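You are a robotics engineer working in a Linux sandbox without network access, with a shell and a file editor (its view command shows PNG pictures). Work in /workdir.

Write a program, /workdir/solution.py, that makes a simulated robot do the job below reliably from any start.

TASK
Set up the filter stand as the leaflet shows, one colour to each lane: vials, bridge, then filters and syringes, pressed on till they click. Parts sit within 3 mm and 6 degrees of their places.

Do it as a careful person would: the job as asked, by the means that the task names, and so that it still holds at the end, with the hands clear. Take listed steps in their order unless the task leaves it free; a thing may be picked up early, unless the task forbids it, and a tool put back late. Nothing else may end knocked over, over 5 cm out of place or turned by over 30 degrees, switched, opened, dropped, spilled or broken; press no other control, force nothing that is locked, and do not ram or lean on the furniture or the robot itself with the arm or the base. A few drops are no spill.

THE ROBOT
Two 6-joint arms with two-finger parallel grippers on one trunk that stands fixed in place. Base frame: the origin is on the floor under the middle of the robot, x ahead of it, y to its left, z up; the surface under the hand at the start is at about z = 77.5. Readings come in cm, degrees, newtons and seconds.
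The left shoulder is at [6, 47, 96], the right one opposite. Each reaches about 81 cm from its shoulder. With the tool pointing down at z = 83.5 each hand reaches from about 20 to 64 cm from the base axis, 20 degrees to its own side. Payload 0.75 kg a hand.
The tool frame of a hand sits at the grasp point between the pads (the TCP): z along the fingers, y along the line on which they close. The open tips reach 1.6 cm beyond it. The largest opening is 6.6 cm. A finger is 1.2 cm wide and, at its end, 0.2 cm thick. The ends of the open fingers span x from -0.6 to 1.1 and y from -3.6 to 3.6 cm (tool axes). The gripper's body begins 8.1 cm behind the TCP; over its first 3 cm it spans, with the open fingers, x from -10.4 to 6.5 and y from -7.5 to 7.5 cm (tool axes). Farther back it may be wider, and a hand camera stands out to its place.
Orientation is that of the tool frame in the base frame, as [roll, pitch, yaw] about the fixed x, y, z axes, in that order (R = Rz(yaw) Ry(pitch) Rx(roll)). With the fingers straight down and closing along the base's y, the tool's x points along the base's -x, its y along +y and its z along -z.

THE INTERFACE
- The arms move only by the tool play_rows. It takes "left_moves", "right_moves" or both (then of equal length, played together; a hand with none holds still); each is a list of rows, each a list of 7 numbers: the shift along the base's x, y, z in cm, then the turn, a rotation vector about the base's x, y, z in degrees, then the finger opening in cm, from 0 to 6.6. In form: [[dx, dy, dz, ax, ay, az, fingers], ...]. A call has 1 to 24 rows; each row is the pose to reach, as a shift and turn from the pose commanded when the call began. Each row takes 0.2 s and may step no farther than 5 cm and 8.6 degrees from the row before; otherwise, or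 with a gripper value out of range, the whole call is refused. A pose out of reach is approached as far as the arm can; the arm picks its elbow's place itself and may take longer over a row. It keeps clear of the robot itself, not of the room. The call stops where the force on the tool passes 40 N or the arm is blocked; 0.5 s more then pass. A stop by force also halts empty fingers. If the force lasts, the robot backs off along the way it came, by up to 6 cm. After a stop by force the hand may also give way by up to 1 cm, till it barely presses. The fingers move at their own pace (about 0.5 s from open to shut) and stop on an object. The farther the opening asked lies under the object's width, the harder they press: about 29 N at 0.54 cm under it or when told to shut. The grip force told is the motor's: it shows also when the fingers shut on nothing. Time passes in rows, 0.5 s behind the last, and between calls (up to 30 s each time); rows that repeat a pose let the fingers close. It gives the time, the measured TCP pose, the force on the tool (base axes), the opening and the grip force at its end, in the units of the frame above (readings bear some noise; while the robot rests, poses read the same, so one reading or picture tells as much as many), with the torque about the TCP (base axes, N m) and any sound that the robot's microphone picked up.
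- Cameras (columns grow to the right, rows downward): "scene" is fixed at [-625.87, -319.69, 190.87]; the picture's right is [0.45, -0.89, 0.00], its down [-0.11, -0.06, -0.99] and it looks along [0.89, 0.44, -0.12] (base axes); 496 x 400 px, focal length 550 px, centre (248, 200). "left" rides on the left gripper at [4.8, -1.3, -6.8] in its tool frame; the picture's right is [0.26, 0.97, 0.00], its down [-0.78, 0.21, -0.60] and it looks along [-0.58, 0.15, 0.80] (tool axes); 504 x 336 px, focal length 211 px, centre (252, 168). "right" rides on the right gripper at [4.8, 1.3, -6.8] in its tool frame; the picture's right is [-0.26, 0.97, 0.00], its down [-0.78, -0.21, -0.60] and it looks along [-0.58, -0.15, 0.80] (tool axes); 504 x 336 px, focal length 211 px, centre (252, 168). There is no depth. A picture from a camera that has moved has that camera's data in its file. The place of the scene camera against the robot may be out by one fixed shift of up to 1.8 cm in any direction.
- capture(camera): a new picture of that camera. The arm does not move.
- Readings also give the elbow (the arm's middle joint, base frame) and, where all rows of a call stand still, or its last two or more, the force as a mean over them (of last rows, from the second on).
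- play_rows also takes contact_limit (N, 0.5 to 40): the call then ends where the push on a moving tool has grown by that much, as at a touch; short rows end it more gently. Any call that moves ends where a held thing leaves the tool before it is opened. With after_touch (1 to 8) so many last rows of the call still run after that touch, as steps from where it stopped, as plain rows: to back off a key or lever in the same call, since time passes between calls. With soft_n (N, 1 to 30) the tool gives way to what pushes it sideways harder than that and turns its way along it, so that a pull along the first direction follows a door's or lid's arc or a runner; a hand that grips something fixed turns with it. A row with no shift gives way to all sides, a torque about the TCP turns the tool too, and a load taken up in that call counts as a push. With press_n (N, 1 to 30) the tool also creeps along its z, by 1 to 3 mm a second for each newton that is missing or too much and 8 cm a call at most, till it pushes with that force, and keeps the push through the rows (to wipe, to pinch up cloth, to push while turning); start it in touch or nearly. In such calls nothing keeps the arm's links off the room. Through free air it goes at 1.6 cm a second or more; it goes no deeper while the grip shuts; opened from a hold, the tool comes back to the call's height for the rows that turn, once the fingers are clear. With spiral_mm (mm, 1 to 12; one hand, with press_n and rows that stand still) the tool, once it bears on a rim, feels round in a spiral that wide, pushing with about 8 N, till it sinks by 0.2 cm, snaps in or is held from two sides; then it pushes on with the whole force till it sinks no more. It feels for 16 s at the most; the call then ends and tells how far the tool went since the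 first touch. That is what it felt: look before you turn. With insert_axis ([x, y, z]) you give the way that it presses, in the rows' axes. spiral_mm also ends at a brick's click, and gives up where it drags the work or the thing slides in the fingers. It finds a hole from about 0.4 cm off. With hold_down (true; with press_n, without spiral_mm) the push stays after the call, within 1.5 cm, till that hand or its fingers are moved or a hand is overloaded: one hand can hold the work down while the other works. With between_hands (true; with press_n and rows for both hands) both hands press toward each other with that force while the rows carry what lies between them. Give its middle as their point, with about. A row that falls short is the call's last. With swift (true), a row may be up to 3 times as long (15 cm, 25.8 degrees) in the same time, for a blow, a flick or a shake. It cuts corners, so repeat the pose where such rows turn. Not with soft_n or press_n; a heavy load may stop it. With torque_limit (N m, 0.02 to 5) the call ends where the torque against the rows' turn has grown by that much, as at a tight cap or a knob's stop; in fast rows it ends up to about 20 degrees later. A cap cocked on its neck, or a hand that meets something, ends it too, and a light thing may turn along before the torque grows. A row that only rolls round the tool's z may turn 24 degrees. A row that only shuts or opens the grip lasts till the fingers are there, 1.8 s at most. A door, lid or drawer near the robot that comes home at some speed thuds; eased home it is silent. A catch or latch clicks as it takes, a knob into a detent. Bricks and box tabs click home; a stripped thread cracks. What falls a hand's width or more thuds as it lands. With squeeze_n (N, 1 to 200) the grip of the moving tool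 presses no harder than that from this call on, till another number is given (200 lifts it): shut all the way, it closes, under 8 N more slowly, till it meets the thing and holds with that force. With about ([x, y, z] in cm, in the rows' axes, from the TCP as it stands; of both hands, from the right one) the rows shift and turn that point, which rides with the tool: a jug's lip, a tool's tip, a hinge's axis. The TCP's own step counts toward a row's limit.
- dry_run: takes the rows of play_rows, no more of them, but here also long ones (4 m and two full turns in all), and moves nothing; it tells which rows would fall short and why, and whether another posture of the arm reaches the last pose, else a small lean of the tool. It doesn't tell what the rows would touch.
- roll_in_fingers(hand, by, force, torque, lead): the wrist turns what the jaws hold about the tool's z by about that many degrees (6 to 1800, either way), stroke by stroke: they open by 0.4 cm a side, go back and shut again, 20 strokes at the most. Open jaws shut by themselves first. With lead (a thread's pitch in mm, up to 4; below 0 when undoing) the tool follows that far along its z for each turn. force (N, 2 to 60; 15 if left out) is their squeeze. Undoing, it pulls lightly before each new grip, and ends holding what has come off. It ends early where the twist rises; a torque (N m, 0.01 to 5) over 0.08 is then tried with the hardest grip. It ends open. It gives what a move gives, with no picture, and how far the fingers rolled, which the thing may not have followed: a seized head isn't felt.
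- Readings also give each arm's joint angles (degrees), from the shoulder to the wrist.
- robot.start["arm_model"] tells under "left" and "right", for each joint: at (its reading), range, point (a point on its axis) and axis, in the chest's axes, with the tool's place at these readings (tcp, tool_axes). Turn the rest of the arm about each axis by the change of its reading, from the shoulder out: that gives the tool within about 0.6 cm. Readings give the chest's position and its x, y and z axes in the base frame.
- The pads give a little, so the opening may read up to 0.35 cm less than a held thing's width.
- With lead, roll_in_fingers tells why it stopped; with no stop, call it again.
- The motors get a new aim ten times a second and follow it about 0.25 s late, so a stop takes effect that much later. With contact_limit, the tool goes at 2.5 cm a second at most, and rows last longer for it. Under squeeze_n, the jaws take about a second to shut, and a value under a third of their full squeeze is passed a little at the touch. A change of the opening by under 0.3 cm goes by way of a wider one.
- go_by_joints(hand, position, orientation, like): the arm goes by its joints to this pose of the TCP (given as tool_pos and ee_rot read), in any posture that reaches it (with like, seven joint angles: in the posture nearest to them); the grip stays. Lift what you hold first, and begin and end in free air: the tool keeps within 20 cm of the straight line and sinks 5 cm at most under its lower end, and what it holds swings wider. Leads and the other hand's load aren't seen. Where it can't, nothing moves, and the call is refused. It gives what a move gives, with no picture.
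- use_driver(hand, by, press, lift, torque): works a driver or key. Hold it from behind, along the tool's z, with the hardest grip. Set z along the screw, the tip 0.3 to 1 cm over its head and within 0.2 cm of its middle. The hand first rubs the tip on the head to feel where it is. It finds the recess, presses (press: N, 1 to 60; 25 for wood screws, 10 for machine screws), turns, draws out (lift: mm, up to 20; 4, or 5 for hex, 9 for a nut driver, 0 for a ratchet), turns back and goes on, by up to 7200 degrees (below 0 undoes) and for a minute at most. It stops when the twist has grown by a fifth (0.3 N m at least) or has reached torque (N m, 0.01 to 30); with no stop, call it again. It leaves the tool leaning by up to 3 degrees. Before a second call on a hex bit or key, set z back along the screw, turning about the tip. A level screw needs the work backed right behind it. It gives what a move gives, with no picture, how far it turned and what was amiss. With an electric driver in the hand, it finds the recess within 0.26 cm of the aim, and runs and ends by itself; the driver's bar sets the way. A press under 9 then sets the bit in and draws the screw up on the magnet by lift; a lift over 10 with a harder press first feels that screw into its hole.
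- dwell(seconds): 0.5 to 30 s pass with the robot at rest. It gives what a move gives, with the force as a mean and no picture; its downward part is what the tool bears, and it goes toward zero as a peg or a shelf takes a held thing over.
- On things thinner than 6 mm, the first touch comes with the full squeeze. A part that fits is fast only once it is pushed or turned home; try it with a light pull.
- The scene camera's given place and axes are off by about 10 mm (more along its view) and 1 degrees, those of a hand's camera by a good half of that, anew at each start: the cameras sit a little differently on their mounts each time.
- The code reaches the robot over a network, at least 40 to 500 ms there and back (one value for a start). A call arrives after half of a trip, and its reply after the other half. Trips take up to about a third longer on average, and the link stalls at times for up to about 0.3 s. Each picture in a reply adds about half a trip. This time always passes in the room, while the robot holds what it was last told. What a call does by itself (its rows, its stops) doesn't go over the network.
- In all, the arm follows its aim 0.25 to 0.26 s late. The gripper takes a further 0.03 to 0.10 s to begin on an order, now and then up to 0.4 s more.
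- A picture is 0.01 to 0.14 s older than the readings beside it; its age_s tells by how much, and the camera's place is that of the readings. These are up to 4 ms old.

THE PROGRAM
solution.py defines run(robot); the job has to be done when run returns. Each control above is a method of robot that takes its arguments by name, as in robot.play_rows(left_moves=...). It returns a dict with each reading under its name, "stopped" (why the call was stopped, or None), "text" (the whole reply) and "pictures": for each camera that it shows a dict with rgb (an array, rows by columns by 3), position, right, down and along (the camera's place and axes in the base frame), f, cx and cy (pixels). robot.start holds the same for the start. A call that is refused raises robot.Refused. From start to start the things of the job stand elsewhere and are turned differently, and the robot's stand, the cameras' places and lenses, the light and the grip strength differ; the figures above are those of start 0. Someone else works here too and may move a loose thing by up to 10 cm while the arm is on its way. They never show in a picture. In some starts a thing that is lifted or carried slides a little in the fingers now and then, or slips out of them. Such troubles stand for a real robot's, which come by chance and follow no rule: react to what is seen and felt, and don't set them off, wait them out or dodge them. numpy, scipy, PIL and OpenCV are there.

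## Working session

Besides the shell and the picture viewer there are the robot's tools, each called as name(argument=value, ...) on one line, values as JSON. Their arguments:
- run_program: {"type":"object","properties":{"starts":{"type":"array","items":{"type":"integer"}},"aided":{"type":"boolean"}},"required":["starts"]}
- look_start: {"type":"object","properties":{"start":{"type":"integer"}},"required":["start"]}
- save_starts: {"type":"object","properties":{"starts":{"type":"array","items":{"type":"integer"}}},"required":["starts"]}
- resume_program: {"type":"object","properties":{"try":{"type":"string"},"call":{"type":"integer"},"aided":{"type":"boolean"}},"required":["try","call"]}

Start 0 reads:
time_s: 0.0
left_tool_pos: [32.14, 14.91, 103.58]
left_ee_rot: [179.5, -0.4, 179.9]
left_wrist_force: [0.1, -0.8, -1.1]
left_wrist_torque: [0.01, 0.06, 0.0]
left_opening: 6.59
left_finger_force: 0.1
left_joint angles: [50.8, 11.1, 0.0, 80.3, 0.0, 89.3, 50.7]
left_elbow: [13.31, 38.0, 124.31]
right_tool_pos: [27.67, -8.74, 106.0]
right_ee_rot: [-179.3, -0.3, 180.0]
right_wrist_force: [-0.7, -1.3, -0.4]
right_wrist_torque: [0.04, -0.01, -0.01]
right_opening: 6.59
right_finger_force: 0.0
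right_joint angles: [60.5, 16.8, 0.0, 67.4, 0.0, 96.5, 60.5]
right_elbow: [13.11, -34.5, 123.0]
chest position: [0.0, -0.01, 96.0]
chest axes: [[1.0, 0.0, 0.0], [0.0, 1.0, 0.0], [0.0, 0.0, 1.0]]
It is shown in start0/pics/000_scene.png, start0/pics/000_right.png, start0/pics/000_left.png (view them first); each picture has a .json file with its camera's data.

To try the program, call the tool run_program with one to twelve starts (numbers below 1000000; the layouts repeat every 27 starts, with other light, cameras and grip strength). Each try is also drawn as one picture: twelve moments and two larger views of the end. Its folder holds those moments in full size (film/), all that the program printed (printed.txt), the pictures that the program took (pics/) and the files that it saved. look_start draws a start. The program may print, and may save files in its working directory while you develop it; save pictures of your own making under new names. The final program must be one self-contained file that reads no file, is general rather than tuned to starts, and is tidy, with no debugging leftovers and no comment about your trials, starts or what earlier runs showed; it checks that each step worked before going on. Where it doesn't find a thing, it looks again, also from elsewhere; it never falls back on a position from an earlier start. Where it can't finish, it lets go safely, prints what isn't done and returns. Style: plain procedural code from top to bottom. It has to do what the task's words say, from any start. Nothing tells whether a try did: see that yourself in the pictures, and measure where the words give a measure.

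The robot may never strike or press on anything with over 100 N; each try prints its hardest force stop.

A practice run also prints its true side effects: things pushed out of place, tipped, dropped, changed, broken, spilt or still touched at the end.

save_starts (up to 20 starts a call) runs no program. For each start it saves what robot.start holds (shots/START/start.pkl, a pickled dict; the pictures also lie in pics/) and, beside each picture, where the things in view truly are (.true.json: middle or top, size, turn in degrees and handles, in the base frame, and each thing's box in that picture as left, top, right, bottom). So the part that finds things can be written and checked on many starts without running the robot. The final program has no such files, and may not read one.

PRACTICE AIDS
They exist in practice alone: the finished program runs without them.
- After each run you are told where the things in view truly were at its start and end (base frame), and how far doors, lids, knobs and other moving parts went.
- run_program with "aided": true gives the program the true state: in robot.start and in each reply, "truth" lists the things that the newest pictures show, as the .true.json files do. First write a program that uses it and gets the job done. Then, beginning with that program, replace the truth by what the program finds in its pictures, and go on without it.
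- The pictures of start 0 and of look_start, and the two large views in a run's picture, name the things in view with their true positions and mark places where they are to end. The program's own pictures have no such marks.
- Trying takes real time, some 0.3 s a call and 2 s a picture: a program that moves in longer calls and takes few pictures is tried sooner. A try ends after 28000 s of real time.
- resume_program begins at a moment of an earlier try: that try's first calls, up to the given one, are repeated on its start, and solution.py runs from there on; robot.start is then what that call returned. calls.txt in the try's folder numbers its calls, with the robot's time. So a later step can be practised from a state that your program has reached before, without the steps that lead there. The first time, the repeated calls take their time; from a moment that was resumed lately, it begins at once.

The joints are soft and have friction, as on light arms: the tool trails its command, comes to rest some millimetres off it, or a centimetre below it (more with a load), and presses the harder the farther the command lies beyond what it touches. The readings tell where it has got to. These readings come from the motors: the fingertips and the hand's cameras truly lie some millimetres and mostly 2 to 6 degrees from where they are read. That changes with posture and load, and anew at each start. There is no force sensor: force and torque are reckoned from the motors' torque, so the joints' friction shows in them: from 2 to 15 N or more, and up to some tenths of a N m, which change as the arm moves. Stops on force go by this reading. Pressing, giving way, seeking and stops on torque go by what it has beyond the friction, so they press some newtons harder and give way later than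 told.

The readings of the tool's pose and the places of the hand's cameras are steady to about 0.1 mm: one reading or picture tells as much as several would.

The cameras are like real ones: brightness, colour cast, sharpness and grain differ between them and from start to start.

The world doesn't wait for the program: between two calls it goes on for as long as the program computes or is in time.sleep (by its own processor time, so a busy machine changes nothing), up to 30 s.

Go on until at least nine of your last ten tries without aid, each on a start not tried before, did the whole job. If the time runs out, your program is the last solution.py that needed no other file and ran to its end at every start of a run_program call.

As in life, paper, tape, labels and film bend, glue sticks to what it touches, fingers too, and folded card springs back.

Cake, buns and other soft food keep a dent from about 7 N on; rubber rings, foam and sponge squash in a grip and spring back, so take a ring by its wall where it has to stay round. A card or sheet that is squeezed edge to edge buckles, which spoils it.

```bash
cd /workdir; ls -laR . | head -60; cat start0/pics/*.json; nproc; free -g; python3 -c "import sys, numpy, scipy, cv2, PIL; print(sys.version, numpy.__version__, scipy.__version__, cv2.__version__, PIL.__version__)"
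```

```text
.:
total 16
drwxr-xr-x  4 agent agent 4096 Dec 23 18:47 .
drwxr-xr-x 22 root  root  4096 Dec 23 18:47 ..
drwxr-xr-x  2 agent agent 4096 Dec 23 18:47 pics
drwxr-xr-x  3 agent agent 4096 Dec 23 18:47 start0

./pics:
total 8
drwxr-xr-x 2 agent agent 4096 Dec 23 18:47 .
drwxr-xr-x 4 agent agent 4096 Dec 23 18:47 ..

./start0:
total 12
drwxr-xr-x 3 agent agent 4096 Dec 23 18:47 .
drwxr-xr-x 4 agent agent 4096 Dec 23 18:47 ..
drwxr-xr-x 2 agent agent 4096 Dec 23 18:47 pics

./start0/pics:
total 740
drwxr-xr-x 2 agent agent   4096 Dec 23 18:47 .
drwxr-xr-x 3 agent agent   4096 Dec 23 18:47 ..
-rw-r--r-- 1 agent agent    195 Jan  1  1970 000_left.json
-rw-r--r-- 1 agent agent 250512 Jan  1  1970 000_left.png
-rw-r--r-- 1 agent agent    195 Jan  1  1970 000_right.json
-rw-r--r-- 1 agent agent 222513 Jan  1  1970 000_right.png
-rw-r--r-- 1 agent agent    199 Jan  1  1970 000_scene.json
-rw-r--r-- 1 agent agent 255278 Jan  1  1970 000_scene.png
{"position": [27.46, 13.52, 110.43], "right": [-0.2542, 0.9671, 0.0099], "down": [0.7801, 0.1989, 0.5932], "along": [0.5717, 0.1585, -0.805], "f": 211.1, "cx": 252.0, "cy": 168.0, "age_s": 0.128}{"position": [23.0, -7.37, 112.81], "right": [0.2567, 0.9664, -0.0133], "down": [0.7788, -0.1987, 0.5951], "along": [0.5725, -0.1631, -0.8036], "f": 211.1, "cx": 252.0, "cy": 168.0, "age_s": 0.1}{"position": [-625.87, -319.69, 190.87], "right": [0.4484, -0.8938, 0.0], "down": [-0.1115, -0.056, -0.9922], "along": [0.8869, 0.4449, -0.1248], "f": 549.5, "cx": 248.0, "cy": 200.0, "age_s": 0.107}2
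               total        used        free      shared  buff/cache   available
Mem:               3           0           3           0           0           3
Swap:              0           0           0
3.13.15 (main, Aug  5 2026, 12:25:43) [GCC 15.3.0] 2.3.5 1.16.1 4.12.0 12.3.0
```

View /workdir/start0/pics/000_scene.png

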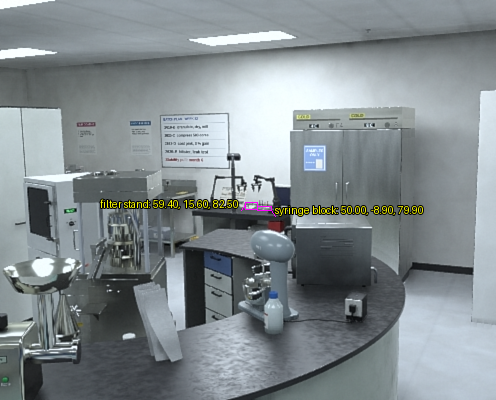

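View /workdir/start0/pics/000_right.png

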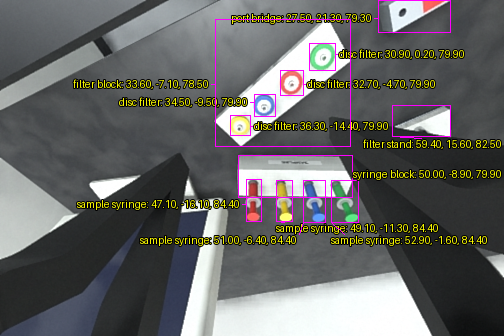

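View /workdir/start0/pics/000_left.png

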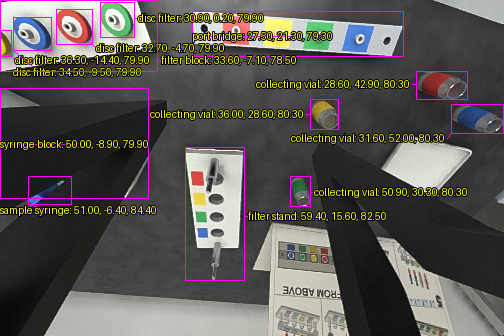

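save_starts(starts=[0,1,2,3,4,5,6,7,8,9,10,11,12,13,14,15,16,17,18,19])

```text
shots/0: start.pkl, pics/000_scene.true.json, pics/000_right.true.json, pics/000_left.true.json
shots/1: start.pkl, pics/000_scene.true.json, pics/000_right.true.json, pics/000_left.true.json
shots/2: start.pkl, pics/000_scene.true.json, pics/000_right.true.json, pics/000_left.true.json
shots/3: start.pkl, pics/000_scene.true.json, pics/000_right.true.json, pics/000_left.true.json
shots/4: start.pkl, pics/000_scene.true.json, pics/000_right.true.json, pics/000_left.true.json
shots/5: start.pkl, pics/000_scene.true.json, pics/000_right.true.json, pics/000_left.true.json
shots/6: start.pkl, pics/000_scene.true.json, pics/000_right.true.json, pics/000_left.true.json
shots/7: start.pkl, pics/000_scene.true.json, pics/000_right.true.json, pics/000_left.true.json
shots/8: start.pkl, pics/000_scene.true.json, pics/000_right.true.json, pics/000_left.true.json
shots/9: start.pkl, pics/000_scene.true.json, pics/000_right.true.json, pics/000_left.true.json
shots/10: start.pkl, pics/000_scene.true.json, pics/000_right.true.json, pics/000_left.true.json
shots/11: start.pkl, pics/000_scene.true.json, pics/000_right.true.json, pics/000_left.true.json
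shots/12: start.pkl, pics/000_scene.true.json, pics/000_right.true.json, pics/000_left.true.json
shots/13: start.pkl, pics/000_scene.true.json, pics/000_right.true.json, pics/000_left.true.json
shots/14: start.pkl, pics/000_scene.true.json, pics/000_right.true.json, pics/000_left.true.json
shots/15: start.pkl, pics/000_scene.true.json, pics/000_right.true.json, pics/000_left.true.json
shots/16: start.pkl, pics/000_scene.true.json, pics/000_right.true.json, pics/000_left.true.json
shots/17: start.pkl, pics/000_scene.true.json, pics/000_right.true.json, pics/000_left.true.json
shots/18: start.pkl, pics/000_scene.true.json, pics/000_right.true.json, pics/000_left.true.json
shots/19: start.pkl, pics/000_scene.true.json, pics/000_right.true.json, pics/000_left.true.json
```

look_start(start=1)

```text
time_s: 0.0
left_tool_pos: [28.0, 7.6, 106.67]
left_ee_rot: [179.4, -0.3, 180.0]
left_wrist_force: [0.2, -0.1, -0.2]
left_wrist_torque: [0.03, 0.0, 0.01]
left_opening: 6.6
left_finger_force: 0.0
left_joint angles: [60.8, 19.7, 0.0, 61.9, 0.0, 99.2, 60.7]
left_elbow: [13.7, 33.3, 122.19]
right_tool_pos: [30.94, -17.26, 109.61]
right_ee_rot: [-179.5, -0.4, -180.0]
right_wrist_force: [-0.2, -0.2, 0.3]
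right_wrist_torque: [0.02, 0.0, -0.01]
right_opening: 6.6
right_finger_force: 0.0
right_joint angles: [50.0, 6.6, 0.0, 74.8, 0.0, 99.3, 49.9]
right_elbow: [12.03, -39.82, 125.09]
chest position: [-0.01, 0.0, 95.99]
chest axes: [[1.0, 0.0, 0.0], [0.0, 1.0, 0.0], [0.0, 0.0, 1.0]]
pictures: runs/002_start1/pics/000_scene.png, runs/002_start1/pics/000_right.png, runs/002_start1/pics/000_left.png
```

save_starts(starts=[20,21,22,23,24,25,26,27,28])

```text
shots/20: start.pkl, pics/000_scene.true.json, pics/000_right.true.json, pics/000_left.true.json
shots/21: start.pkl, pics/000_scene.true.json, pics/000_right.true.json, pics/000_left.true.json
shots/22: start.pkl, pics/000_scene.true.json, pics/000_right.true.json, pics/000_left.true.json
shots/23: start.pkl, pics/000_scene.true.json, pics/000_right.true.json, pics/000_left.true.json
shots/24: start.pkl, pics/000_scene.true.json, pics/000_right.true.json, pics/000_left.true.json
shots/25: start.pkl, pics/000_scene.true.json, pics/000_right.true.json, pics/000_left.true.json
shots/26: start.pkl, pics/000_scene.true.json, pics/000_right.true.json, pics/000_left.true.json
shots/27: start.pkl, pics/000_scene.true.json, pics/000_right.true.json, pics/000_left.true.json
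shots/28: start.pkl, pics/000_scene.true.json, pics/000_right.true.json, pics/000_left.true.json
```

```bash
cd /workdir; ls shots/0 shots/0/pics; for c in scene left right; do cat shots/0/pics/000_$c.true.json; echo; done; python3 -c "
import pickle
d=pickle.load(open('shots/0/start.pkl','rb'))
for k,v in d.items():
    if k!='pictures': print(k, ':', v)
print({k:{a:(b if a!='rgb' else b.shape) for a,b in v.items()} for k,v in d['pictures'].items()})
"
```

```text
shots/0:
pics
start.pkl

shots/0/pics:
000_left.json
000_left.png
000_left.true.json
000_right.json
000_right.png
000_right.true.json
000_scene.json
000_scene.png
000_scene.true.json
{"time_s": 0.0, "things": [{"name": "filter stand", "centre": [59.4, 15.6, 82.5], "size": [26.0, 10.0, 10.1], "yaw": 9.0, "tilt": 0, "foot_top_z": [77.5, 87.6], "box": [245, 202, 257, 209]}, {"name": "port bridge", "centre": [27.5, 21.3, 79.3], "size": [25.2, 3.2, 3.6], "yaw": 100.0, "tilt": 0, "foot_top_z": [77.5, 81.1]}, {"name": "collecting vial", "centre": [28.6, 42.9, 80.3], "size": [2.8, 2.8, 5.7], "yaw": 114.0, "tilt": 0, "foot_top_z": [77.5, 83.2]}, {"name": "collecting vial", "centre": [36.0, 28.6, 80.3], "size": [2.8, 2.8, 5.7], "yaw": -139.0, "tilt": 0, "foot_top_z": [77.5, 83.2]}, {"name": "collecting vial", "centre": [50.9, 30.3, 80.3], "size": [2.8, 2.8, 5.7], "yaw": -89.0, "tilt": 0, "foot_top_z": [77.5, 83.2]}, {"name": "collecting vial", "centre": [31.6, 52.0, 80.3], "size": [2.8, 2.8, 5.7], "yaw": -123.0, "tilt": 0, "foot_top_z": [77.5, 83.2]}, {"name": "disc filter", "centre": [32.7, -4.7, 79.9], "size": [3.3, 3.3, 2.8], "yaw": -69.0, "tilt": 0, "foot_top_z": [78.5, 81.3]}, {"name": "sample syringe", "centre": [47.1, -16.1, 84.4], "size": [2.6, 2.6, 12.2], "yaw": -112.0, "tilt": 0, "foot_top_z": [78.3, 90.5]},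 {"name": "disc filter", "centre": [36.3, -14.4, 79.9], "size": [3.3, 3.3, 2.8], "yaw": -69.0, "tilt": 0, "foot_top_z": [78.5, 81.3]}, {"name": "sample syringe", "centre": [49.1, -11.3, 84.4], "size": [2.6, 2.6, 12.2], "yaw": -112.0, "tilt": 0, "foot_top_z": [78.3, 90.5]}, {"name": "disc filter", "centre": [30.9, 0.2, 79.9], "size": [3.3, 3.3, 2.8], "yaw": -69.0, "tilt": 0, "foot_top_z": [78.5, 81.3]}, {"name": "sample syringe", "centre": [52.9, -1.6, 84.4], "size": [2.6, 2.6, 12.2], "yaw": -112.0, "tilt": 0, "foot_top_z": [78.3, 90.5]}, {"name": "disc filter", "centre": [34.5, -9.5, 79.9], "size": [3.3, 3.3, 2.8], "yaw": -69.0, "tilt": 0, "foot_top_z": [78.5, 81.3]}, {"name": "sample syringe", "centre": [51.0, -6.4, 84.4], "size": [2.6, 2.6, 12.2], "yaw": -112.0, "tilt": 0, "foot_top_z": [78.3, 90.5]}, {"name": "filter block", "centre": [33.6, -7.1, 78.5], "size": [21.2, 6.4, 2.0], "yaw": -69.0, "tilt": 0, "foot_top_z": [77.5, 79.5]}, {"name": "syringe block", "centre": [50.0, -8.9, 79.9], "size": [21.2, 6.4, 4.8], "yaw": -112.0, "tilt": 0, "foot_top_z": [77.5, 82.3], "box": [257, 206, 271, 210]}]}
{"time_s": 0.0, "things": [{"name": "filter stand", "centre": [59.4, 15.6, 82.5], "size": [26.0, 10.0, 10.1], "yaw": 9.0, "tilt": 0, "foot_top_z": [77.5, 87.6], "box": [185, 147, 244, 280]}, {"name": "port bridge", "centre": [27.5, 21.3, 79.3], "size": [25.2, 3.2, 3.6], "yaw": 100.0, "tilt": 0, "foot_top_z": [77.5, 81.1], "box": [192, 11, 403, 56]}, {"name": "collecting vial", "centre": [28.6, 42.9, 80.3], "size": [2.8, 2.8, 5.7], "yaw": 114.0, "tilt": 0, "foot_top_z": [77.5, 83.2], "box": [416, 71, 467, 99]}, {"name": "collecting vial", "centre": [36.0, 28.6, 80.3], "size": [2.8, 2.8, 5.7], "yaw": -139.0, "tilt": 0, "foot_top_z": [77.5, 83.2], "box": [310, 99, 338, 129]}, {"name":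 "collecting vial", "centre": [50.9, 30.3, 80.3], "size": [2.8, 2.8, 5.7], "yaw": -89.0, "tilt": 0, "foot_top_z": [77.5, 83.2], "box": [290, 176, 310, 206]}, {"name": "collecting vial", "centre": [31.6, 52.0, 80.3], "size": [2.8, 2.8, 5.7], "yaw": -123.0, "tilt": 0, "foot_top_z": [77.5, 83.2], "box": [451, 104, 503, 133]}, {"name": "disc filter", "centre": [32.7, -4.7, 79.9], "size": [3.3, 3.3, 2.8], "yaw": -69.0, "tilt": 0, "foot_top_z": [78.5, 81.3], "box": [56, 9, 92, 44]}, {"name": "sample syringe", "centre": [47.1, -16.1, 84.4], "size": [2.6, 2.6, 12.2], "yaw": -112.0, "tilt": 0, "foot_top_z": [78.3, 90.5]}, {"name": "disc filter", "centre": [36.3, -14.4, 79.9], "size": [3.3, 3.3, 2.8], "yaw": -69.0, "tilt": 0, "foot_top_z": [78.5, 81.3], "box": [0, 30, 11, 56]}, {"name": "sample syringe", "centre": [49.1, -11.3, 84.4], "size": [2.6, 2.6, 12.2], "yaw": -112.0, "tilt": 0, "foot_top_z": [78.3, 90.5]}, {"name": "disc filter", "centre": [30.9, 0.2, 79.9], "size": [3.3, 3.3, 2.8], "yaw": -69.0, "tilt": 0, "foot_top_z": [78.5, 81.3], "box": [100, 2, 134, 37]}, {"name": "sample syringe", "centre": [52.9, -1.6, 84.4], "size": [2.6, 2.6, 12.2], "yaw": -112.0, "tilt": 0, "foot_top_z": [78.3, 90.5]}, {"name": "disc filter", "centre": [34.5, -9.5, 79.9], "size": [3.3, 3.3, 2.8], "yaw": -69.0, "tilt": 0, "foot_top_z": [78.5, 81.3], "box": [13, 17, 51, 50]}, {"name": "sample syringe", "centre": [51.0, -6.4, 84.4], "size": [2.6, 2.6, 12.2], "yaw": -112.0, "tilt": 0, "foot_top_z": [78.3, 90.5], "box": [28, 176, 71, 204]}, {"name": "filter block", "centre": [33.6, -7.1, 78.5], "size": [21.2, 6.4, 2.0], "yaw": -69.0, "tilt": 0, "foot_top_z": [77.5, 79.5], "box": [0, 0, 157, 71]}, {"name": "syringe block", "centre": [50.0, -8.9, 79.9], "size": [21.2, 6.4, 4.8], "yaw": -112.0, "tilt":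 0, "foot_top_z": [77.5, 82.3], "box": [0, 88, 148, 198]}]}
{"time_s": 0.0, "things": [{"name": "filter stand", "centre": [59.4, 15.6, 82.5], "size": [26.0, 10.0, 10.1], "yaw": 9.0, "tilt": 0, "foot_top_z": [77.5, 87.6], "box": [392, 105, 450, 136]}, {"name": "port bridge", "centre": [27.5, 21.3, 79.3], "size": [25.2, 3.2, 3.6], "yaw": 100.0, "tilt": 0, "foot_top_z": [77.5, 81.1], "box": [378, 0, 450, 32]}, {"name": "collecting vial", "centre": [28.6, 42.9, 80.3], "size": [2.8, 2.8, 5.7], "yaw": 114.0, "tilt": 0, "foot_top_z": [77.5, 83.2]}, {"name": "collecting vial", "centre": [36.0, 28.6, 80.3], "size": [2.8, 2.8, 5.7], "yaw": -139.0, "tilt": 0, "foot_top_z": [77.5, 83.2]}, {"name": "collecting vial", "centre": [50.9, 30.3, 80.3], "size": [2.8, 2.8, 5.7], "yaw": -89.0, "tilt": 0, "foot_top_z": [77.5, 83.2]}, {"name": "collecting vial", "centre": [31.6, 52.0, 80.3], "size": [2.8, 2.8, 5.7], "yaw": -123.0, "tilt": 0, "foot_top_z": [77.5, 83.2]}, {"name": "disc filter", "centre": [32.7, -4.7, 79.9], "size": [3.3, 3.3, 2.8], "yaw": -69.0, "tilt": 0, "foot_top_z": [78.5, 81.3], "box": [280, 70, 303, 95]}, {"name": "sample syringe", "centre": [47.1, -16.1, 84.4], "size": [2.6, 2.6, 12.2], "yaw": -112.0, "tilt": 0, "foot_top_z": [78.3, 90.5], "box": [246, 179, 261, 221]}, {"name": "disc filter", "centre": [36.3, -14.4, 79.9], "size": [3.3, 3.3, 2.8], "yaw": -69.0, "tilt": 0, "foot_top_z": [78.5, 81.3], "box": [230, 115, 250, 135]}, {"name": "sample syringe", "centre": [49.1, -11.3, 84.4], "size": [2.6, 2.6, 12.2], "yaw": -112.0, "tilt": 0, "foot_top_z": [78.3, 90.5], "box": [276, 180, 292, 221]}, {"name": "disc filter", "centre": [30.9, 0.2, 79.9], "size": [3.3, 3.3, 2.8], "yaw": -69.0, "tilt": 0, "foot_top_z": [78.5, 81.3], "box": [309, 43, 335, 70]}, {"name": "sample syringe",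 "centre": [52.9, -1.6, 84.4], "size": [2.6, 2.6, 12.2], "yaw": -112.0, "tilt": 0, "foot_top_z": [78.3, 90.5], "box": [331, 180, 358, 222]}, {"name": "disc filter", "centre": [34.5, -9.5, 79.9], "size": [3.3, 3.3, 2.8], "yaw": -69.0, "tilt": 0, "foot_top_z": [78.5, 81.3], "box": [254, 94, 275, 116]}, {"name": "sample syringe", "centre": [51.0, -6.4, 84.4], "size": [2.6, 2.6, 12.2], "yaw": -112.0, "tilt": 0, "foot_top_z": [78.3, 90.5], "box": [303, 180, 325, 222]}, {"name": "filter block", "centre": [33.6, -7.1, 78.5], "size": [21.2, 6.4, 2.0], "yaw": -69.0, "tilt": 0, "foot_top_z": [77.5, 79.5], "box": [215, 19, 350, 146]}, {"name": "syringe block", "centre": [50.0, -8.9, 79.9], "size": [21.2, 6.4, 4.8], "yaw": -112.0, "tilt": 0, "foot_top_z": [77.5, 82.3], "box": [238, 155, 352, 197]}]}
stopped : None
text : time_s: 0.0
left_tool_pos: [32.14, 14.91, 103.58]
left_ee_rot: [179.5, -0.4, 179.9]
left_wrist_force: [0.1, -0.8, -1.1]
left_wrist_torque: [0.01, 0.06, 0.0]
left_opening: 6.59
left_finger_force: 0.1
left_joint angles: [50.8, 11.1, 0.0, 80.3, 0.0, 89.3, 50.7]
left_elbow: [13.31, 38.0, 124.31]
right_tool_pos: [27.67, -8.74, 106.0]
right_ee_rot: [-179.3, -0.3, 180.0]
right_wrist_force: [-0.7, -1.3, -0.4]
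right_wrist_torque: [0.04, -0.01, -0.01]
right_opening: 6.59
right_finger_force: 0.0
right_joint angles: [60.5, 16.8, 0.0, 67.4, 0.0, 96.5, 60.5]
right_elbow: [13.11, -34.5, 123.0]
chest position: [0.0, -0.01, 96.0]
chest axes: [[1.0, 0.0, 0.0], [0.0, 1.0, 0.0], [0.0, 0.0, 1.0]]
time_s : 0.0
left_tool_pos : [32.14, 14.91, 103.58]
left_ee_rot : [179.5, -0.4, 179.9]
left_wrist_force : [0.1, -0.8, -1.1]
left_wrist_torque : [0.01, 0.06, 0.0]
left_opening : 6.59
left_finger_force : 0.1
left_joint angles : [50.8, 11.1, 0.0, 80.3, 0.0, 89.3, 50.7]
left_elbow : [13.31, 38.0, 124.31]
right_tool_pos : [27.67, -8.74, 106.0]
right_ee_rot : [-179.3, -0.3, 180.0]
right_wrist_force : [-0.7, -1.3, -0.4]
right_wrist_torque : [0.04, -0.01, -0.01]
right_opening : 6.59
right_finger_force : 0.0
right_joint angles : [60.5, 16.8, 0.0, 67.4, 0.0, 96.5, 60.5]
right_elbow : [13.11, -34.5, 123.0]
chest position : [0.0, -0.01, 96.0]
chest axes : [[1.0, 0.0, 0.0], [0.0, 1.0, 0.0], [0.0, 0.0, 1.0]]
arm_model : {'left': {'at': [50.84, 11.09, 0.0, 80.34, 0.01, 89.25, 50.73], 'range': [[-175.0, 175.0], [-104.0, 70.0], [0.0, 0.0], [2.0, 178.0], [-175.0, 175.0], [-105.0, 126.0], [-175.0, 175.0]], 'point': [[6.0, 47.0, -4.8], [6.0, 47.0, 0.0], [6.0, 47.0, 0.0], [13.33, 38.0, 28.3], [25.96, 22.49, 27.8], [32.27, 14.74, 27.55], [32.19, 14.84, 17.07]], 'axis': [[0.0, 0.0, -1.0], [0.7754, 0.6315, 0.0], [0.0, 0.0, 0.0], [0.7754, 0.6315, 0.0], [-0.6313, 0.7751, 0.0249], [0.7754, 0.6315, -0.0001], [0.0076, -0.0091, 0.9999]], 'slides': [False, False, False, False, False, False, False], 'tcp': [32.13, 14.93, 7.58], 'tool_axes': [[-1.0, 0.0011, 0.0068], [0.0011, 1.0, 0.0091], [-0.0068, 0.0091, -0.9999]]}, 'right': {'at': [60.5, 16.85, 0.0, 67.4, -0.02, 96.5, 60.46], 'range': [[-175.0, 175.0], [-104.0, 70.0], [0.0, 0.0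], [2.0, 178.0], [-175.0, 175.0], [-105.0, 126.0], [-175.0, 175.0]], 'point': [[6.0, -47.0, -4.81], [6.0, -47.0, 0.0], [6.0, -47.0, 0.0], [13.09, -34.47, 26.99], [22.89, -17.15, 28.99], [27.78, -8.49, 29.99], [27.72, -8.61, 19.52]], 'axis': [[0.0, 0.0, 1.0], [-0.8704, 0.4924, 0.0], [0.0, 0.0, 0.0], [-0.8704, 0.4924, 0.0], [0.4899, 0.866, 0.1002], [-0.8704, 0.4924, -0.0004], [-0.006, -0.0115, -0.9999]], 'slides': [False, False, False, False, False, False, False], 'tcp': [27.67, -8.72, 10.02], 'tool_axes': [[-1.0, 0.0, 0.0053], [0.0, 0.9999, -0.0115], [-0.0053, -0.0115, -0.9999]]}}
{'scene': {'position': array([-625.87, -319.69,  190.87]), 'right': array([ 0.4484, -0.8938,  0.    ]), 'down': array([-0.1115, -0.056 , -0.9922]), 'along': array([ 0.8869,  0.4449, -0.1248]), 'f': 549.5, 'cx': 248.0, 'cy': 200.0, 'age_s': 0.107, 'rgb': (400, 496, 3)}, 'right': {'position': array([ 23.  ,  -7.37, 112.81]), 'right': array([ 0.2567,  0.9664, -0.0133]), 'down': array([ 0.7788, -0.1987,  0.5951]), 'along': array([ 0.5725, -0.1631, -0.8036]), 'f': 211.1, 'cx': 252.0, 'cy': 168.0, 'age_s': 0.1, 'rgb': (336, 504, 3)}, 'left': {'position': array([ 27.46,  13.52, 110.43]), 'right': array([-0.2542,  0.9671,  0.0099]), 'down': array([0.7801, 0.1989, 0.5932]), 'along': array([ 0.5717,  0.1585, -0.805 ]), 'f': 211.1, 'cx': 252.0, 'cy': 168.0, 'age_s': 0.128, 'rgb': (336, 504, 3)}}
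```

```bash
cd /workdir; mkdir -p dev view; cat > dev/mont.py <<'E'
import sys, cv2, numpy as np
def mont(files, out, cols=3, scale=1.0, labels=None):
    ims=[]
    for i,f in enumerate(files):
        im=cv2.imread(f) if isinstance(f,str) else f
        if scale!=1: im=cv2.resize(im,None,fx=scale,fy=scale,interpolation=cv2.INTER_CUBIC if scale>1 else cv2.INTER_AREA)
        im=im.copy()
        lab=labels[i] if labels else (f[-32:] if isinstance(f,str) else str(i))
        cv2.putText(im,lab,(3,12),cv2.FONT_HERSHEY_SIMPLEX,0.42,(255,0,255),1)
        ims.append(im)
    h=max(i.shape[0] for i in ims); w=max(i.shape[1] for i in ims)
    rows=(len(ims)+cols-1)//cols
    M=np.zeros((rows*h,cols*w,3),np.uint8)
    for k,im in enumerate(ims):
        M[k//cols*h:k//cols*h+im.shape[0],k%cols*w:k%cols*w+im.shape[1]]=im
    cv2.imwrite(out,M)
if __name__=='__main__':
    mont(sys.argv[4:],sys.argv[1],int(sys.argv[2]),float(sys.argv[3]))
E
python3 dev/mont.py view/a.png 1 3 shots/0/pics/000_left.png
python3 dev/mont.py view/b.png 4 1 $(for i in 1 2 3 4 5 6 7 8; do echo shots/$i/pics/000_right.png shots/$i/pics/000_left.png; done)
python3 - <<'E'
import json
for s in range(29):
    t=json.load(open(f'/workdir/shots/{s}/pics/000_left.true.json'))['things']
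    import pickle
    d=pickle.load(open(f'/workdir/shots/{s}/start.pkl','rb'))
    print(s, d['left_tool_pos'], d['right_tool_pos'], d['chest position'], d['pictures']['left']['f'], d['pictures']['right']['f'], len(t))
    for x in t:
        if x['name'] in('filter stand','port bridge','filter block','syringe block'): print('    ',x['name'],x['centre'],x['size'],x['yaw'])
    print('     vials',[x['centre'][:2] for x in t if 'vial' in x['name']], [x['size'] for x in t if 'vial' in x['name']][0], set(x['name'] for x in t)-{'filter stand','port bridge','filter block','syringe block','collecting vial','disc filter','sample syringe'})
E
```

```text
0 [32.14, 14.91, 103.58] [27.67, -8.74, 106.0] [0.0, -0.01, 96.0] 211.1 211.1 16
     filter stand [59.4, 15.6, 82.5] [26.0, 10.0, 10.1] 9.0
     port bridge [27.5, 21.3, 79.3] [25.2, 3.2, 3.6] 100.0
     filter block [33.6, -7.1, 78.5] [21.2, 6.4, 2.0] -69.0
     syringe block [50.0, -8.9, 79.9] [21.2, 6.4, 4.8] -112.0
     vials [[28.6, 42.9], [36.0, 28.6], [50.9, 30.3], [31.6, 52.0]] [2.8, 2.8, 5.7] set()
1 [28.0, 7.6, 106.67] [30.94, -17.26, 109.61] [-0.01, 0.0, 95.99] 211.1 211.1 16
     filter stand [52.9, -1.4, 82.5] [26.0, 10.0, 10.1] -89.0
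     port bridge [40.9, -3.4, 79.3] [25.2, 3.2, 3.6] 91.0
     filter block [41.4, -30.6, 78.5] [21.2, 6.4, 2.0] -109.0
     vials [[65.3, -8.8], [37.9, 39.5], [63.8, 10.1], [34.5, 2.4], [49.0, 27.0]] [2.8, 2.8, 5.7] {'vial tray'}
2 [34.86, 6.24, 99.09] [30.03, -18.75, 110.43] [0.02, 0.01, 96.0] 211.1 211.1 16
     filter stand [57.7, 2.1, 82.5] [26.0, 10.0, 10.1] -68.0
     port bridge [34.5, 16.3, 79.3] [25.2, 3.2, 3.6] 90.0
     filter block [40.2, -29.1, 78.5] [21.2, 6.4, 2.0] -108.0
     syringe block [57.2, -29.0, 79.9] [21.2, 6.4, 4.8] -73.0
     vials [[45.2, 12.2], [46.9, 40.3], [64.9, 19.7], [49.0, 27.0]] [2.8, 2.8, 5.7] {'vial tray'}
3 [32.86, 25.96, 109.58] [34.15, -9.23, 99.15] [0.01, 0.0, 96.0] 211.1 211.1 16
     filter stand [45.8, 24.5, 82.5] [26.0, 10.0, 10.1] -111.0
     port bridge [29.1, 36.9, 79.3] [25.2, 3.2, 3.6] 105.0
     filter block [35.4, -4.1, 78.5] [21.2, 6.4, 2.0] -63.0
     syringe block [52.7, -4.7, 79.9] [21.2, 6.4, 4.8] -108.0
     vials [[45.0, 63.2], [60.3, 33.6], [45.7, 43.4], [63.3, 17.4]] [2.8, 2.8, 5.7] set()
4 [34.73, 7.14, 104.03] [28.37, -75.89, 109.43] [-0.01, 0.0, 95.99] 211.1 211.1 13
     filter stand [51.0, 7.9, 82.5] [26.0, 10.0, 10.1] 101.0
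     port bridge [37.7, -0.4, 79.3] [25.2, 3.2, 3.6] 92.0
     filter block [46.0, -26.1, 78.5] [21.2, 6.4, 2.0] -79.0
     vials [[62.5, 33.8], [35.6, 19.5], [66.5, 20.9], [69.6, 35.4], [54.0, 32.0]] [2.8, 2.8, 5.7] {'monitor', 'vial tray'}
5 [28.94, 1.64, 104.68] [32.34, -26.62, 112.93] [0.0, 0.01, 95.99] 211.1 211.1 15
     filter stand [45.5, -2.0, 82.5] [26.0, 10.0, 10.1] -97.0
     port bridge [32.3, -7.4, 79.3] [25.2, 3.2, 3.6] -90.0
     filter block [36.2, -34.6, 78.5] [21.2, 6.4, 2.0] -127.0
     syringe block [53.3, -38.1, 79.9] [21.2, 6.4, 4.8] -97.0
     vials [[52.8, 30.3], [34.7, 14.3], [44.0, 22.0]] [2.8, 2.8, 5.7] {'vial tray'}
6 [32.6, 13.9, 105.54] [26.79, -63.79, 105.21] [-0.0, -0.01, 96.0] 211.1 211.1 15
     filter stand [58.2, 19.0, 82.5] [26.0, 10.0, 10.1] -111.0
     port bridge [43.0, 16.8, 79.3] [25.2, 3.2, 3.6] -94.0
     filter block [37.1, -9.7, 78.5] [21.2, 6.4, 2.0] -71.0
     syringe block [56.3, -12.6, 79.9] [21.2, 6.4, 4.8] -62.0
     vials [[60.8, 53.2], [33.0, 16.4], [30.5, 46.9], [41.8, 45.9]] [2.8, 2.8, 5.7] {'monitor'}
7 [28.15, 7.07, 107.86] [25.78, -77.06, 111.24] [0.02, 0.0, 96.01] 211.1 211.1 11
     filter stand [55.0, 3.0, 82.5] [26.0, 10.0, 10.1] 128.0
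     port bridge [39.7, -0.4, 79.3] [25.2, 3.2, 3.6] -90.0
     vials [[57.9, 30.6], [32.6, 13.0], [31.7, 21.6]] [2.8, 2.8, 5.7] {'monitor'}
8 [39.65, 46.97, 109.53] [35.0, -47.3, 110.08] [-0.01, -0.02, 96.01] 211.1 211.1 15
     filter stand [50.7, -8.7, 82.5] [26.0, 10.0, 10.1] -94.0
     port bridge [28.9, -12.5, 79.3] [25.2, 3.2, 3.6] 108.0
     filter block [41.9, -41.1, 78.5] [21.2, 6.4, 2.0] -101.0
     syringe block [59.1, -40.1, 79.9] [21.2, 6.4, 4.8] -74.0
     vials [[59.7, 10.2], [44.0, 17.0]] [2.8, 2.8, 5.7] {'monitor', 'vial tray'}
9 [27.2, 22.77, 115.08] [35.17, -4.53, 102.42] [0.01, -0.0, 96.0] 211.1 211.1 16
     filter stand [47.9, 22.9, 82.5] [26.0, 10.0, 10.1] -91.0
     port bridge [31.9, 20.1, 79.3] [25.2, 3.2, 3.6] 75.0
     filter block [32.2, -6.7, 78.5] [21.2, 6.4, 2.0] -105.0
     syringe block [49.1, -4.4, 79.9] [21.2, 6.4, 4.8] -94.0
     vials [[67.7, 24.9], [57.3, 34.5], [32.5, 53.7], [33.7, 63.5]] [2.8, 2.8, 5.7] set()
10 [35.06, 28.16, 107.2] [28.8, -60.78, 104.34] [-0.0, -0.01, 95.99] 211.1 211.1 9
     filter stand [45.9, 26.4, 82.5] [26.0, 10.0, 10.1] -93.0
     port bridge [32.2, 15.9, 79.3] [25.2, 3.2, 3.6] 92.0
     vials [[29.0, 54.8], [58.3, 29.8], [55.6, 44.9], [44.0, 52.0]] [2.8, 2.8, 5.7] {'monitor', 'vial tray'}
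11 [35.26, 3.01, 98.97] [37.37, -26.0, 101.83] [-0.01, -0.01, 96.01] 211.1 211.1 16
     filter stand [55.3, -6.9, 82.5] [26.0, 10.0, 10.1] -10.0
     port bridge [31.9, -11.6, 79.3] [25.2, 3.2, 3.6] 71.0
     filter block [46.0, -29.7, 78.5] [21.2, 6.4, 2.0] -89.0
     syringe block [62.9, -30.8, 79.9] [21.2, 6.4, 4.8] -110.0
     vials [[50.8, 7.7], [36.3, 18.7], [45.2, 10.7], [49.0, 27.0]] [2.8, 2.8, 5.7] {'vial tray'}
12 [28.35, 6.3, 108.84] [28.58, -75.73, 109.37] [0.01, -0.01, 96.01] 211.1 211.1 11
     filter stand [56.0, 2.8, 82.5] [26.0, 10.0, 10.1] -94.0
     port bridge [39.1, -3.8, 79.3] [25.2, 3.2, 3.6] -100.0
     vials [[61.8, 28.6], [48.4, 31.3], [34.6, 25.0], [30.2, 19.1], [49.4, 26.5]] [2.8, 2.8, 5.7] {'monitor', 'vial tray'}
13 [33.46, 11.49, 99.1] [36.0, -27.33, 106.04] [0.0, -0.0, 95.99] 211.1 211.1 16
     filter stand [51.4, 1.8, 82.5] [26.0, 10.0, 10.1] 97.0
     port bridge [38.2, -12.5, 79.3] [25.2, 3.2, 3.6] 79.0
     filter block [48.9, -27.2, 78.5] [21.2, 6.4, 2.0] -95.0
     syringe block [65.1, -24.7, 79.9] [21.2, 6.4, 4.8] -120.0
     vials [[39.7, 12.9], [54.8, 18.6], [63.2, 33.4]] [2.8, 2.8, 5.7] {'monitor'}
14 [27.94, 7.85, 107.8] [42.83, -33.37, 102.36] [-0.01, 0.01, 96.0] 211.1 211.1 16
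     filter stand [56.0, -0.2, 82.5] [26.0, 10.0, 10.1] -82.0
     port bridge [34.2, -3.1, 79.3] [25.2, 3.2, 3.6] -110.0
     filter block [33.7, -29.2, 78.5] [21.2, 6.4, 2.0] -107.0
     syringe block [55.5, -29.5, 79.9] [21.2, 6.4, 4.8] -97.0
     vials [[40.0, 17.1], [39.6, 34.7], [46.2, 18.6], [53.7, 40.3], [55.1, 25.2]] [2.8, 2.8, 5.7] {'monitor', 'vial tray'}
15 [28.05, 7.23, 105.33] [36.49, -26.44, 107.64] [-0.01, 0.0, 96.01] 211.1 211.1 16
     filter stand [57.1, -2.7, 82.5] [26.0, 10.0, 10.1] 70.0
     port bridge [40.0, 3.0, 79.3] [25.2, 3.2, 3.6] 77.0
     filter block [42.5, -30.2, 78.5] [21.2, 6.4, 2.0] -95.0
     syringe block [59.3, -30.9, 79.9] [21.2, 6.4, 4.8] -84.0
     vials [[54.1, 16.4], [32.3, 26.0], [31.2, 33.0], [31.3, 14.1]] [2.8, 2.8, 5.7] set()
16 [35.33, 2.94, 99.03] [44.33, -31.78, 103.06] [0.0, 0.01, 95.98] 211.1 211.1 16
     filter stand [54.6, -0.9, 82.5] [26.0, 10.0, 10.1] 100.0
     port bridge [42.6, -3.8, 79.3] [25.2, 3.2, 3.6] 97.0
     filter block [48.4, -34.0, 78.5] [21.2, 6.4, 2.0] -108.0
     syringe block [66.6, -29.1, 79.9] [21.2, 6.4, 4.8] -77.0
     vials [[56.4, 38.0], [32.1, 16.6], [45.8, 34.6], [57.0, 19.2]] [2.8, 2.8, 5.7] set()
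17 [26.26, 12.4, 107.31] [33.88, -10.11, 99.17] [0.0, -0.01, 96.0] 211.1 211.1 16
     filter stand [49.9, 22.7, 82.5] [26.0, 10.0, 10.1] 93.0
     port bridge [35.7, 23.3, 79.3] [25.2, 3.2, 3.6] -81.0
     filter block [37.0, -8.7, 78.5] [21.2, 6.4, 2.0] -83.0
     syringe block [54.3, -7.2, 79.9] [21.2, 6.4, 4.8] -61.0
     vials [[27.7, 36.4], [62.9, 16.7], [39.9, 42.7], [48.0, 54.6]] [2.8, 2.8, 5.7] set()
18 [29.52, 19.56, 110.9] [29.11, -60.24, 104.42] [0.01, -0.01, 95.99] 211.1 211.1 13
     filter stand [43.9, 25.8, 82.5] [26.0, 10.0, 10.1] -85.0
     port bridge [31.9, 40.4, 79.3] [25.2, 3.2, 3.6] -90.0
     filter block [34.1, -7.8, 78.5] [21.2, 6.4, 2.0] -73.0
     syringe block [50.4, -4.5, 79.9] [21.2, 6.4, 4.8] -70.0
     vials [[57.4, 22.6], [55.8, 31.2], [32.0, 19.5], [61.2, 33.5]] [2.8, 2.8, 5.7] {'monitor'}
19 [35.31, 2.51, 98.98] [32.53, -35.63, 107.3] [0.01, 0.0, 96.0] 211.1 211.1 16
     filter stand [52.4, -5.6, 82.5] [26.0, 10.0, 10.1] 97.0
     port bridge [40.2, -3.9, 79.3] [25.2, 3.2, 3.6] 78.0
     filter block [41.8, -38.8, 78.5] [21.2, 6.4, 2.0] -97.0
     vials [[65.0, 1.7], [35.3, 12.3], [37.3, 18.2], [61.0, 13.3], [49.0, 22.0]] [2.8, 2.8, 5.7] {'vial tray'}
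20 [35.36, -0.08, 98.96] [38.43, -46.35, 109.58] [-0.0, 0.01, 96.0] 211.1 211.1 16
     filter stand [41.9, -5.3, 82.5] [26.0, 10.0, 10.1] -98.0
     port bridge [28.0, 1.3, 79.3] [25.2, 3.2, 3.6] -78.0
     filter block [29.4, -39.9, 78.5] [21.2, 6.4, 2.0] -114.0
     vials [[58.6, -9.5], [47.3, 20.0], [56.1, 18.4], [31.9, 23.9], [44.0, 17.0]] [2.8, 2.8, 5.7] {'vial tray'}
21 [42.21, 34.63, 104.4] [34.59, -7.3, 99.12] [-0.0, 0.0, 96.0] 211.1 211.1 16
     filter stand [47.2, 24.2, 82.5] [26.0, 10.0, 10.1] -86.0
     port bridge [31.4, 23.0, 79.3] [25.2, 3.2, 3.6] -120.0
     filter block [37.5, -5.1, 78.5] [21.2, 6.4, 2.0] -97.0
     syringe block [50.2, -4.4, 79.9] [21.2, 6.4, 4.8] -83.0
     vials [[26.0, 46.2], [65.5, 23.2], [31.8, 38.8], [45.1, 53.6]] [2.8, 2.8, 5.7] set()
22 [35.34, 3.11, 101.69] [35.38, -32.21, 109.16] [-0.02, -0.0, 96.0] 211.1 211.1 15
     filter stand [51.5, -2.0, 82.5] [26.0, 10.0, 10.1] 164.0
     port bridge [30.9, 5.3, 79.3] [25.2, 3.2, 3.6] -88.0
     filter block [39.2, -27.5, 78.5] [21.2, 6.4, 2.0] -108.0
     syringe block [55.7, -26.1, 79.9] [21.2, 6.4, 4.8] -87.0
     vials [[58.6, 19.3], [31.8, 22.7], [46.5, 26.2]] [2.8, 2.8, 5.7] {'monitor', 'vial tray'}
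23 [28.99, -0.4, 102.36] [34.25, -41.81, 113.87] [0.01, 0.01, 95.98] 211.1 211.1 16
     filter stand [47.8, -1.9, 82.5] [26.0, 10.0, 10.1] -93.0
     port bridge [31.7, -2.7, 79.3] [25.2, 3.2, 3.6] -90.0
     filter block [29.9, -35.0, 78.5] [21.2, 6.4, 2.0] -73.0
     vials [[56.5, 5.5], [24.8, 10.5], [31.3, 23.9], [26.1, 33.5], [44.0, 22.0]] [2.8, 2.8, 5.7] {'monitor', 'vial tray'}
24 [32.12, 14.98, 102.49] [33.36, -11.88, 104.72] [0.0, -0.01, 96.0] 211.1 211.1 16
     filter stand [58.9, 21.8, 82.5] [26.0, 10.0, 10.1] 87.0
     port bridge [41.4, 20.1, 79.3] [25.2, 3.2, 3.6] 92.0
     filter block [45.1, -10.6, 78.5] [21.2, 6.4, 2.0] -117.0
     syringe block [60.7, -11.8, 79.9] [21.2, 6.4, 4.8] -72.0
     vials [[30.9, 45.0], [33.5, 28.9], [51.6, 60.5]] [2.8, 2.8, 5.7] {'monitor'}
25 [33.08, 12.72, 103.5] [32.95, -12.94, 99.22] [0.0, -0.01, 95.99] 211.1 211.1 16
     filter stand [53.5, 10.7, 82.5] [26.0, 10.0, 10.1] 114.0
     port bridge [36.1, 9.0, 79.3] [25.2, 3.2, 3.6] 88.0
     filter block [34.5, -20.2, 78.5] [21.2, 6.4, 2.0] -80.0
     syringe block [61.9, -19.7, 79.9] [21.2, 6.4, 4.8] -75.0
     vials [[41.3, 48.8], [43.6, 38.6], [29.3, 26.5], [47.2, 33.5]] [2.8, 2.8, 5.7] set()
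26 [34.23, 24.14, 104.35] [34.33, -8.62, 99.11] [-0.0, 0.0, 96.0] 211.1 211.1 16
     filter stand [59.0, 16.2, 82.5] [26.0, 10.0, 10.1] 170.0
     port bridge [37.8, 27.1, 79.3] [25.2, 3.2, 3.6] -98.0
     filter block [44.3, -5.8, 78.5] [21.2, 6.4, 2.0] -96.0
     syringe block [53.4, -5.5, 79.9] [21.2, 6.4, 4.8] -91.0
     vials [[28.5, 42.5], [48.4, 30.7], [50.8, 40.1], [30.8, 54.6]] [2.8, 2.8, 5.7] set()
27 [30.91, 17.35, 107.63] [27.65, -8.75, 107.68] [0.01, -0.0, 96.01] 211.1 211.1 16
     filter stand [59.4, 15.6, 82.5] [26.0, 10.0, 10.1] 9.0
     port bridge [27.5, 21.3, 79.3] [25.2, 3.2, 3.6] 100.0
     filter block [33.6, -7.1, 78.5] [21.2, 6.4, 2.0] -69.0
     syringe block [50.0, -8.9, 79.9] [21.2, 6.4, 4.8] -112.0
     vials [[28.6, 42.9], [36.0, 28.6], [50.9, 30.3], [31.6, 52.0]] [2.8, 2.8, 5.7] set()
28 [28.64, 4.8, 106.5] [28.44, -21.09, 112.44] [-0.01, -0.01, 96.0] 211.1 211.1 16
     filter stand [52.9, -1.4, 82.5] [26.0, 10.0, 10.1] -89.0
     port bridge [40.9, -3.4, 79.3] [25.2, 3.2, 3.6] 91.0
     filter block [41.4, -30.6, 78.5] [21.2, 6.4, 2.0] -109.0
     vials [[65.3, -8.8], [37.9, 39.5], [63.8, 10.1], [34.5, 2.4], [49.0, 27.0]] [2.8, 2.8, 5.7] {'vial tray'}
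```

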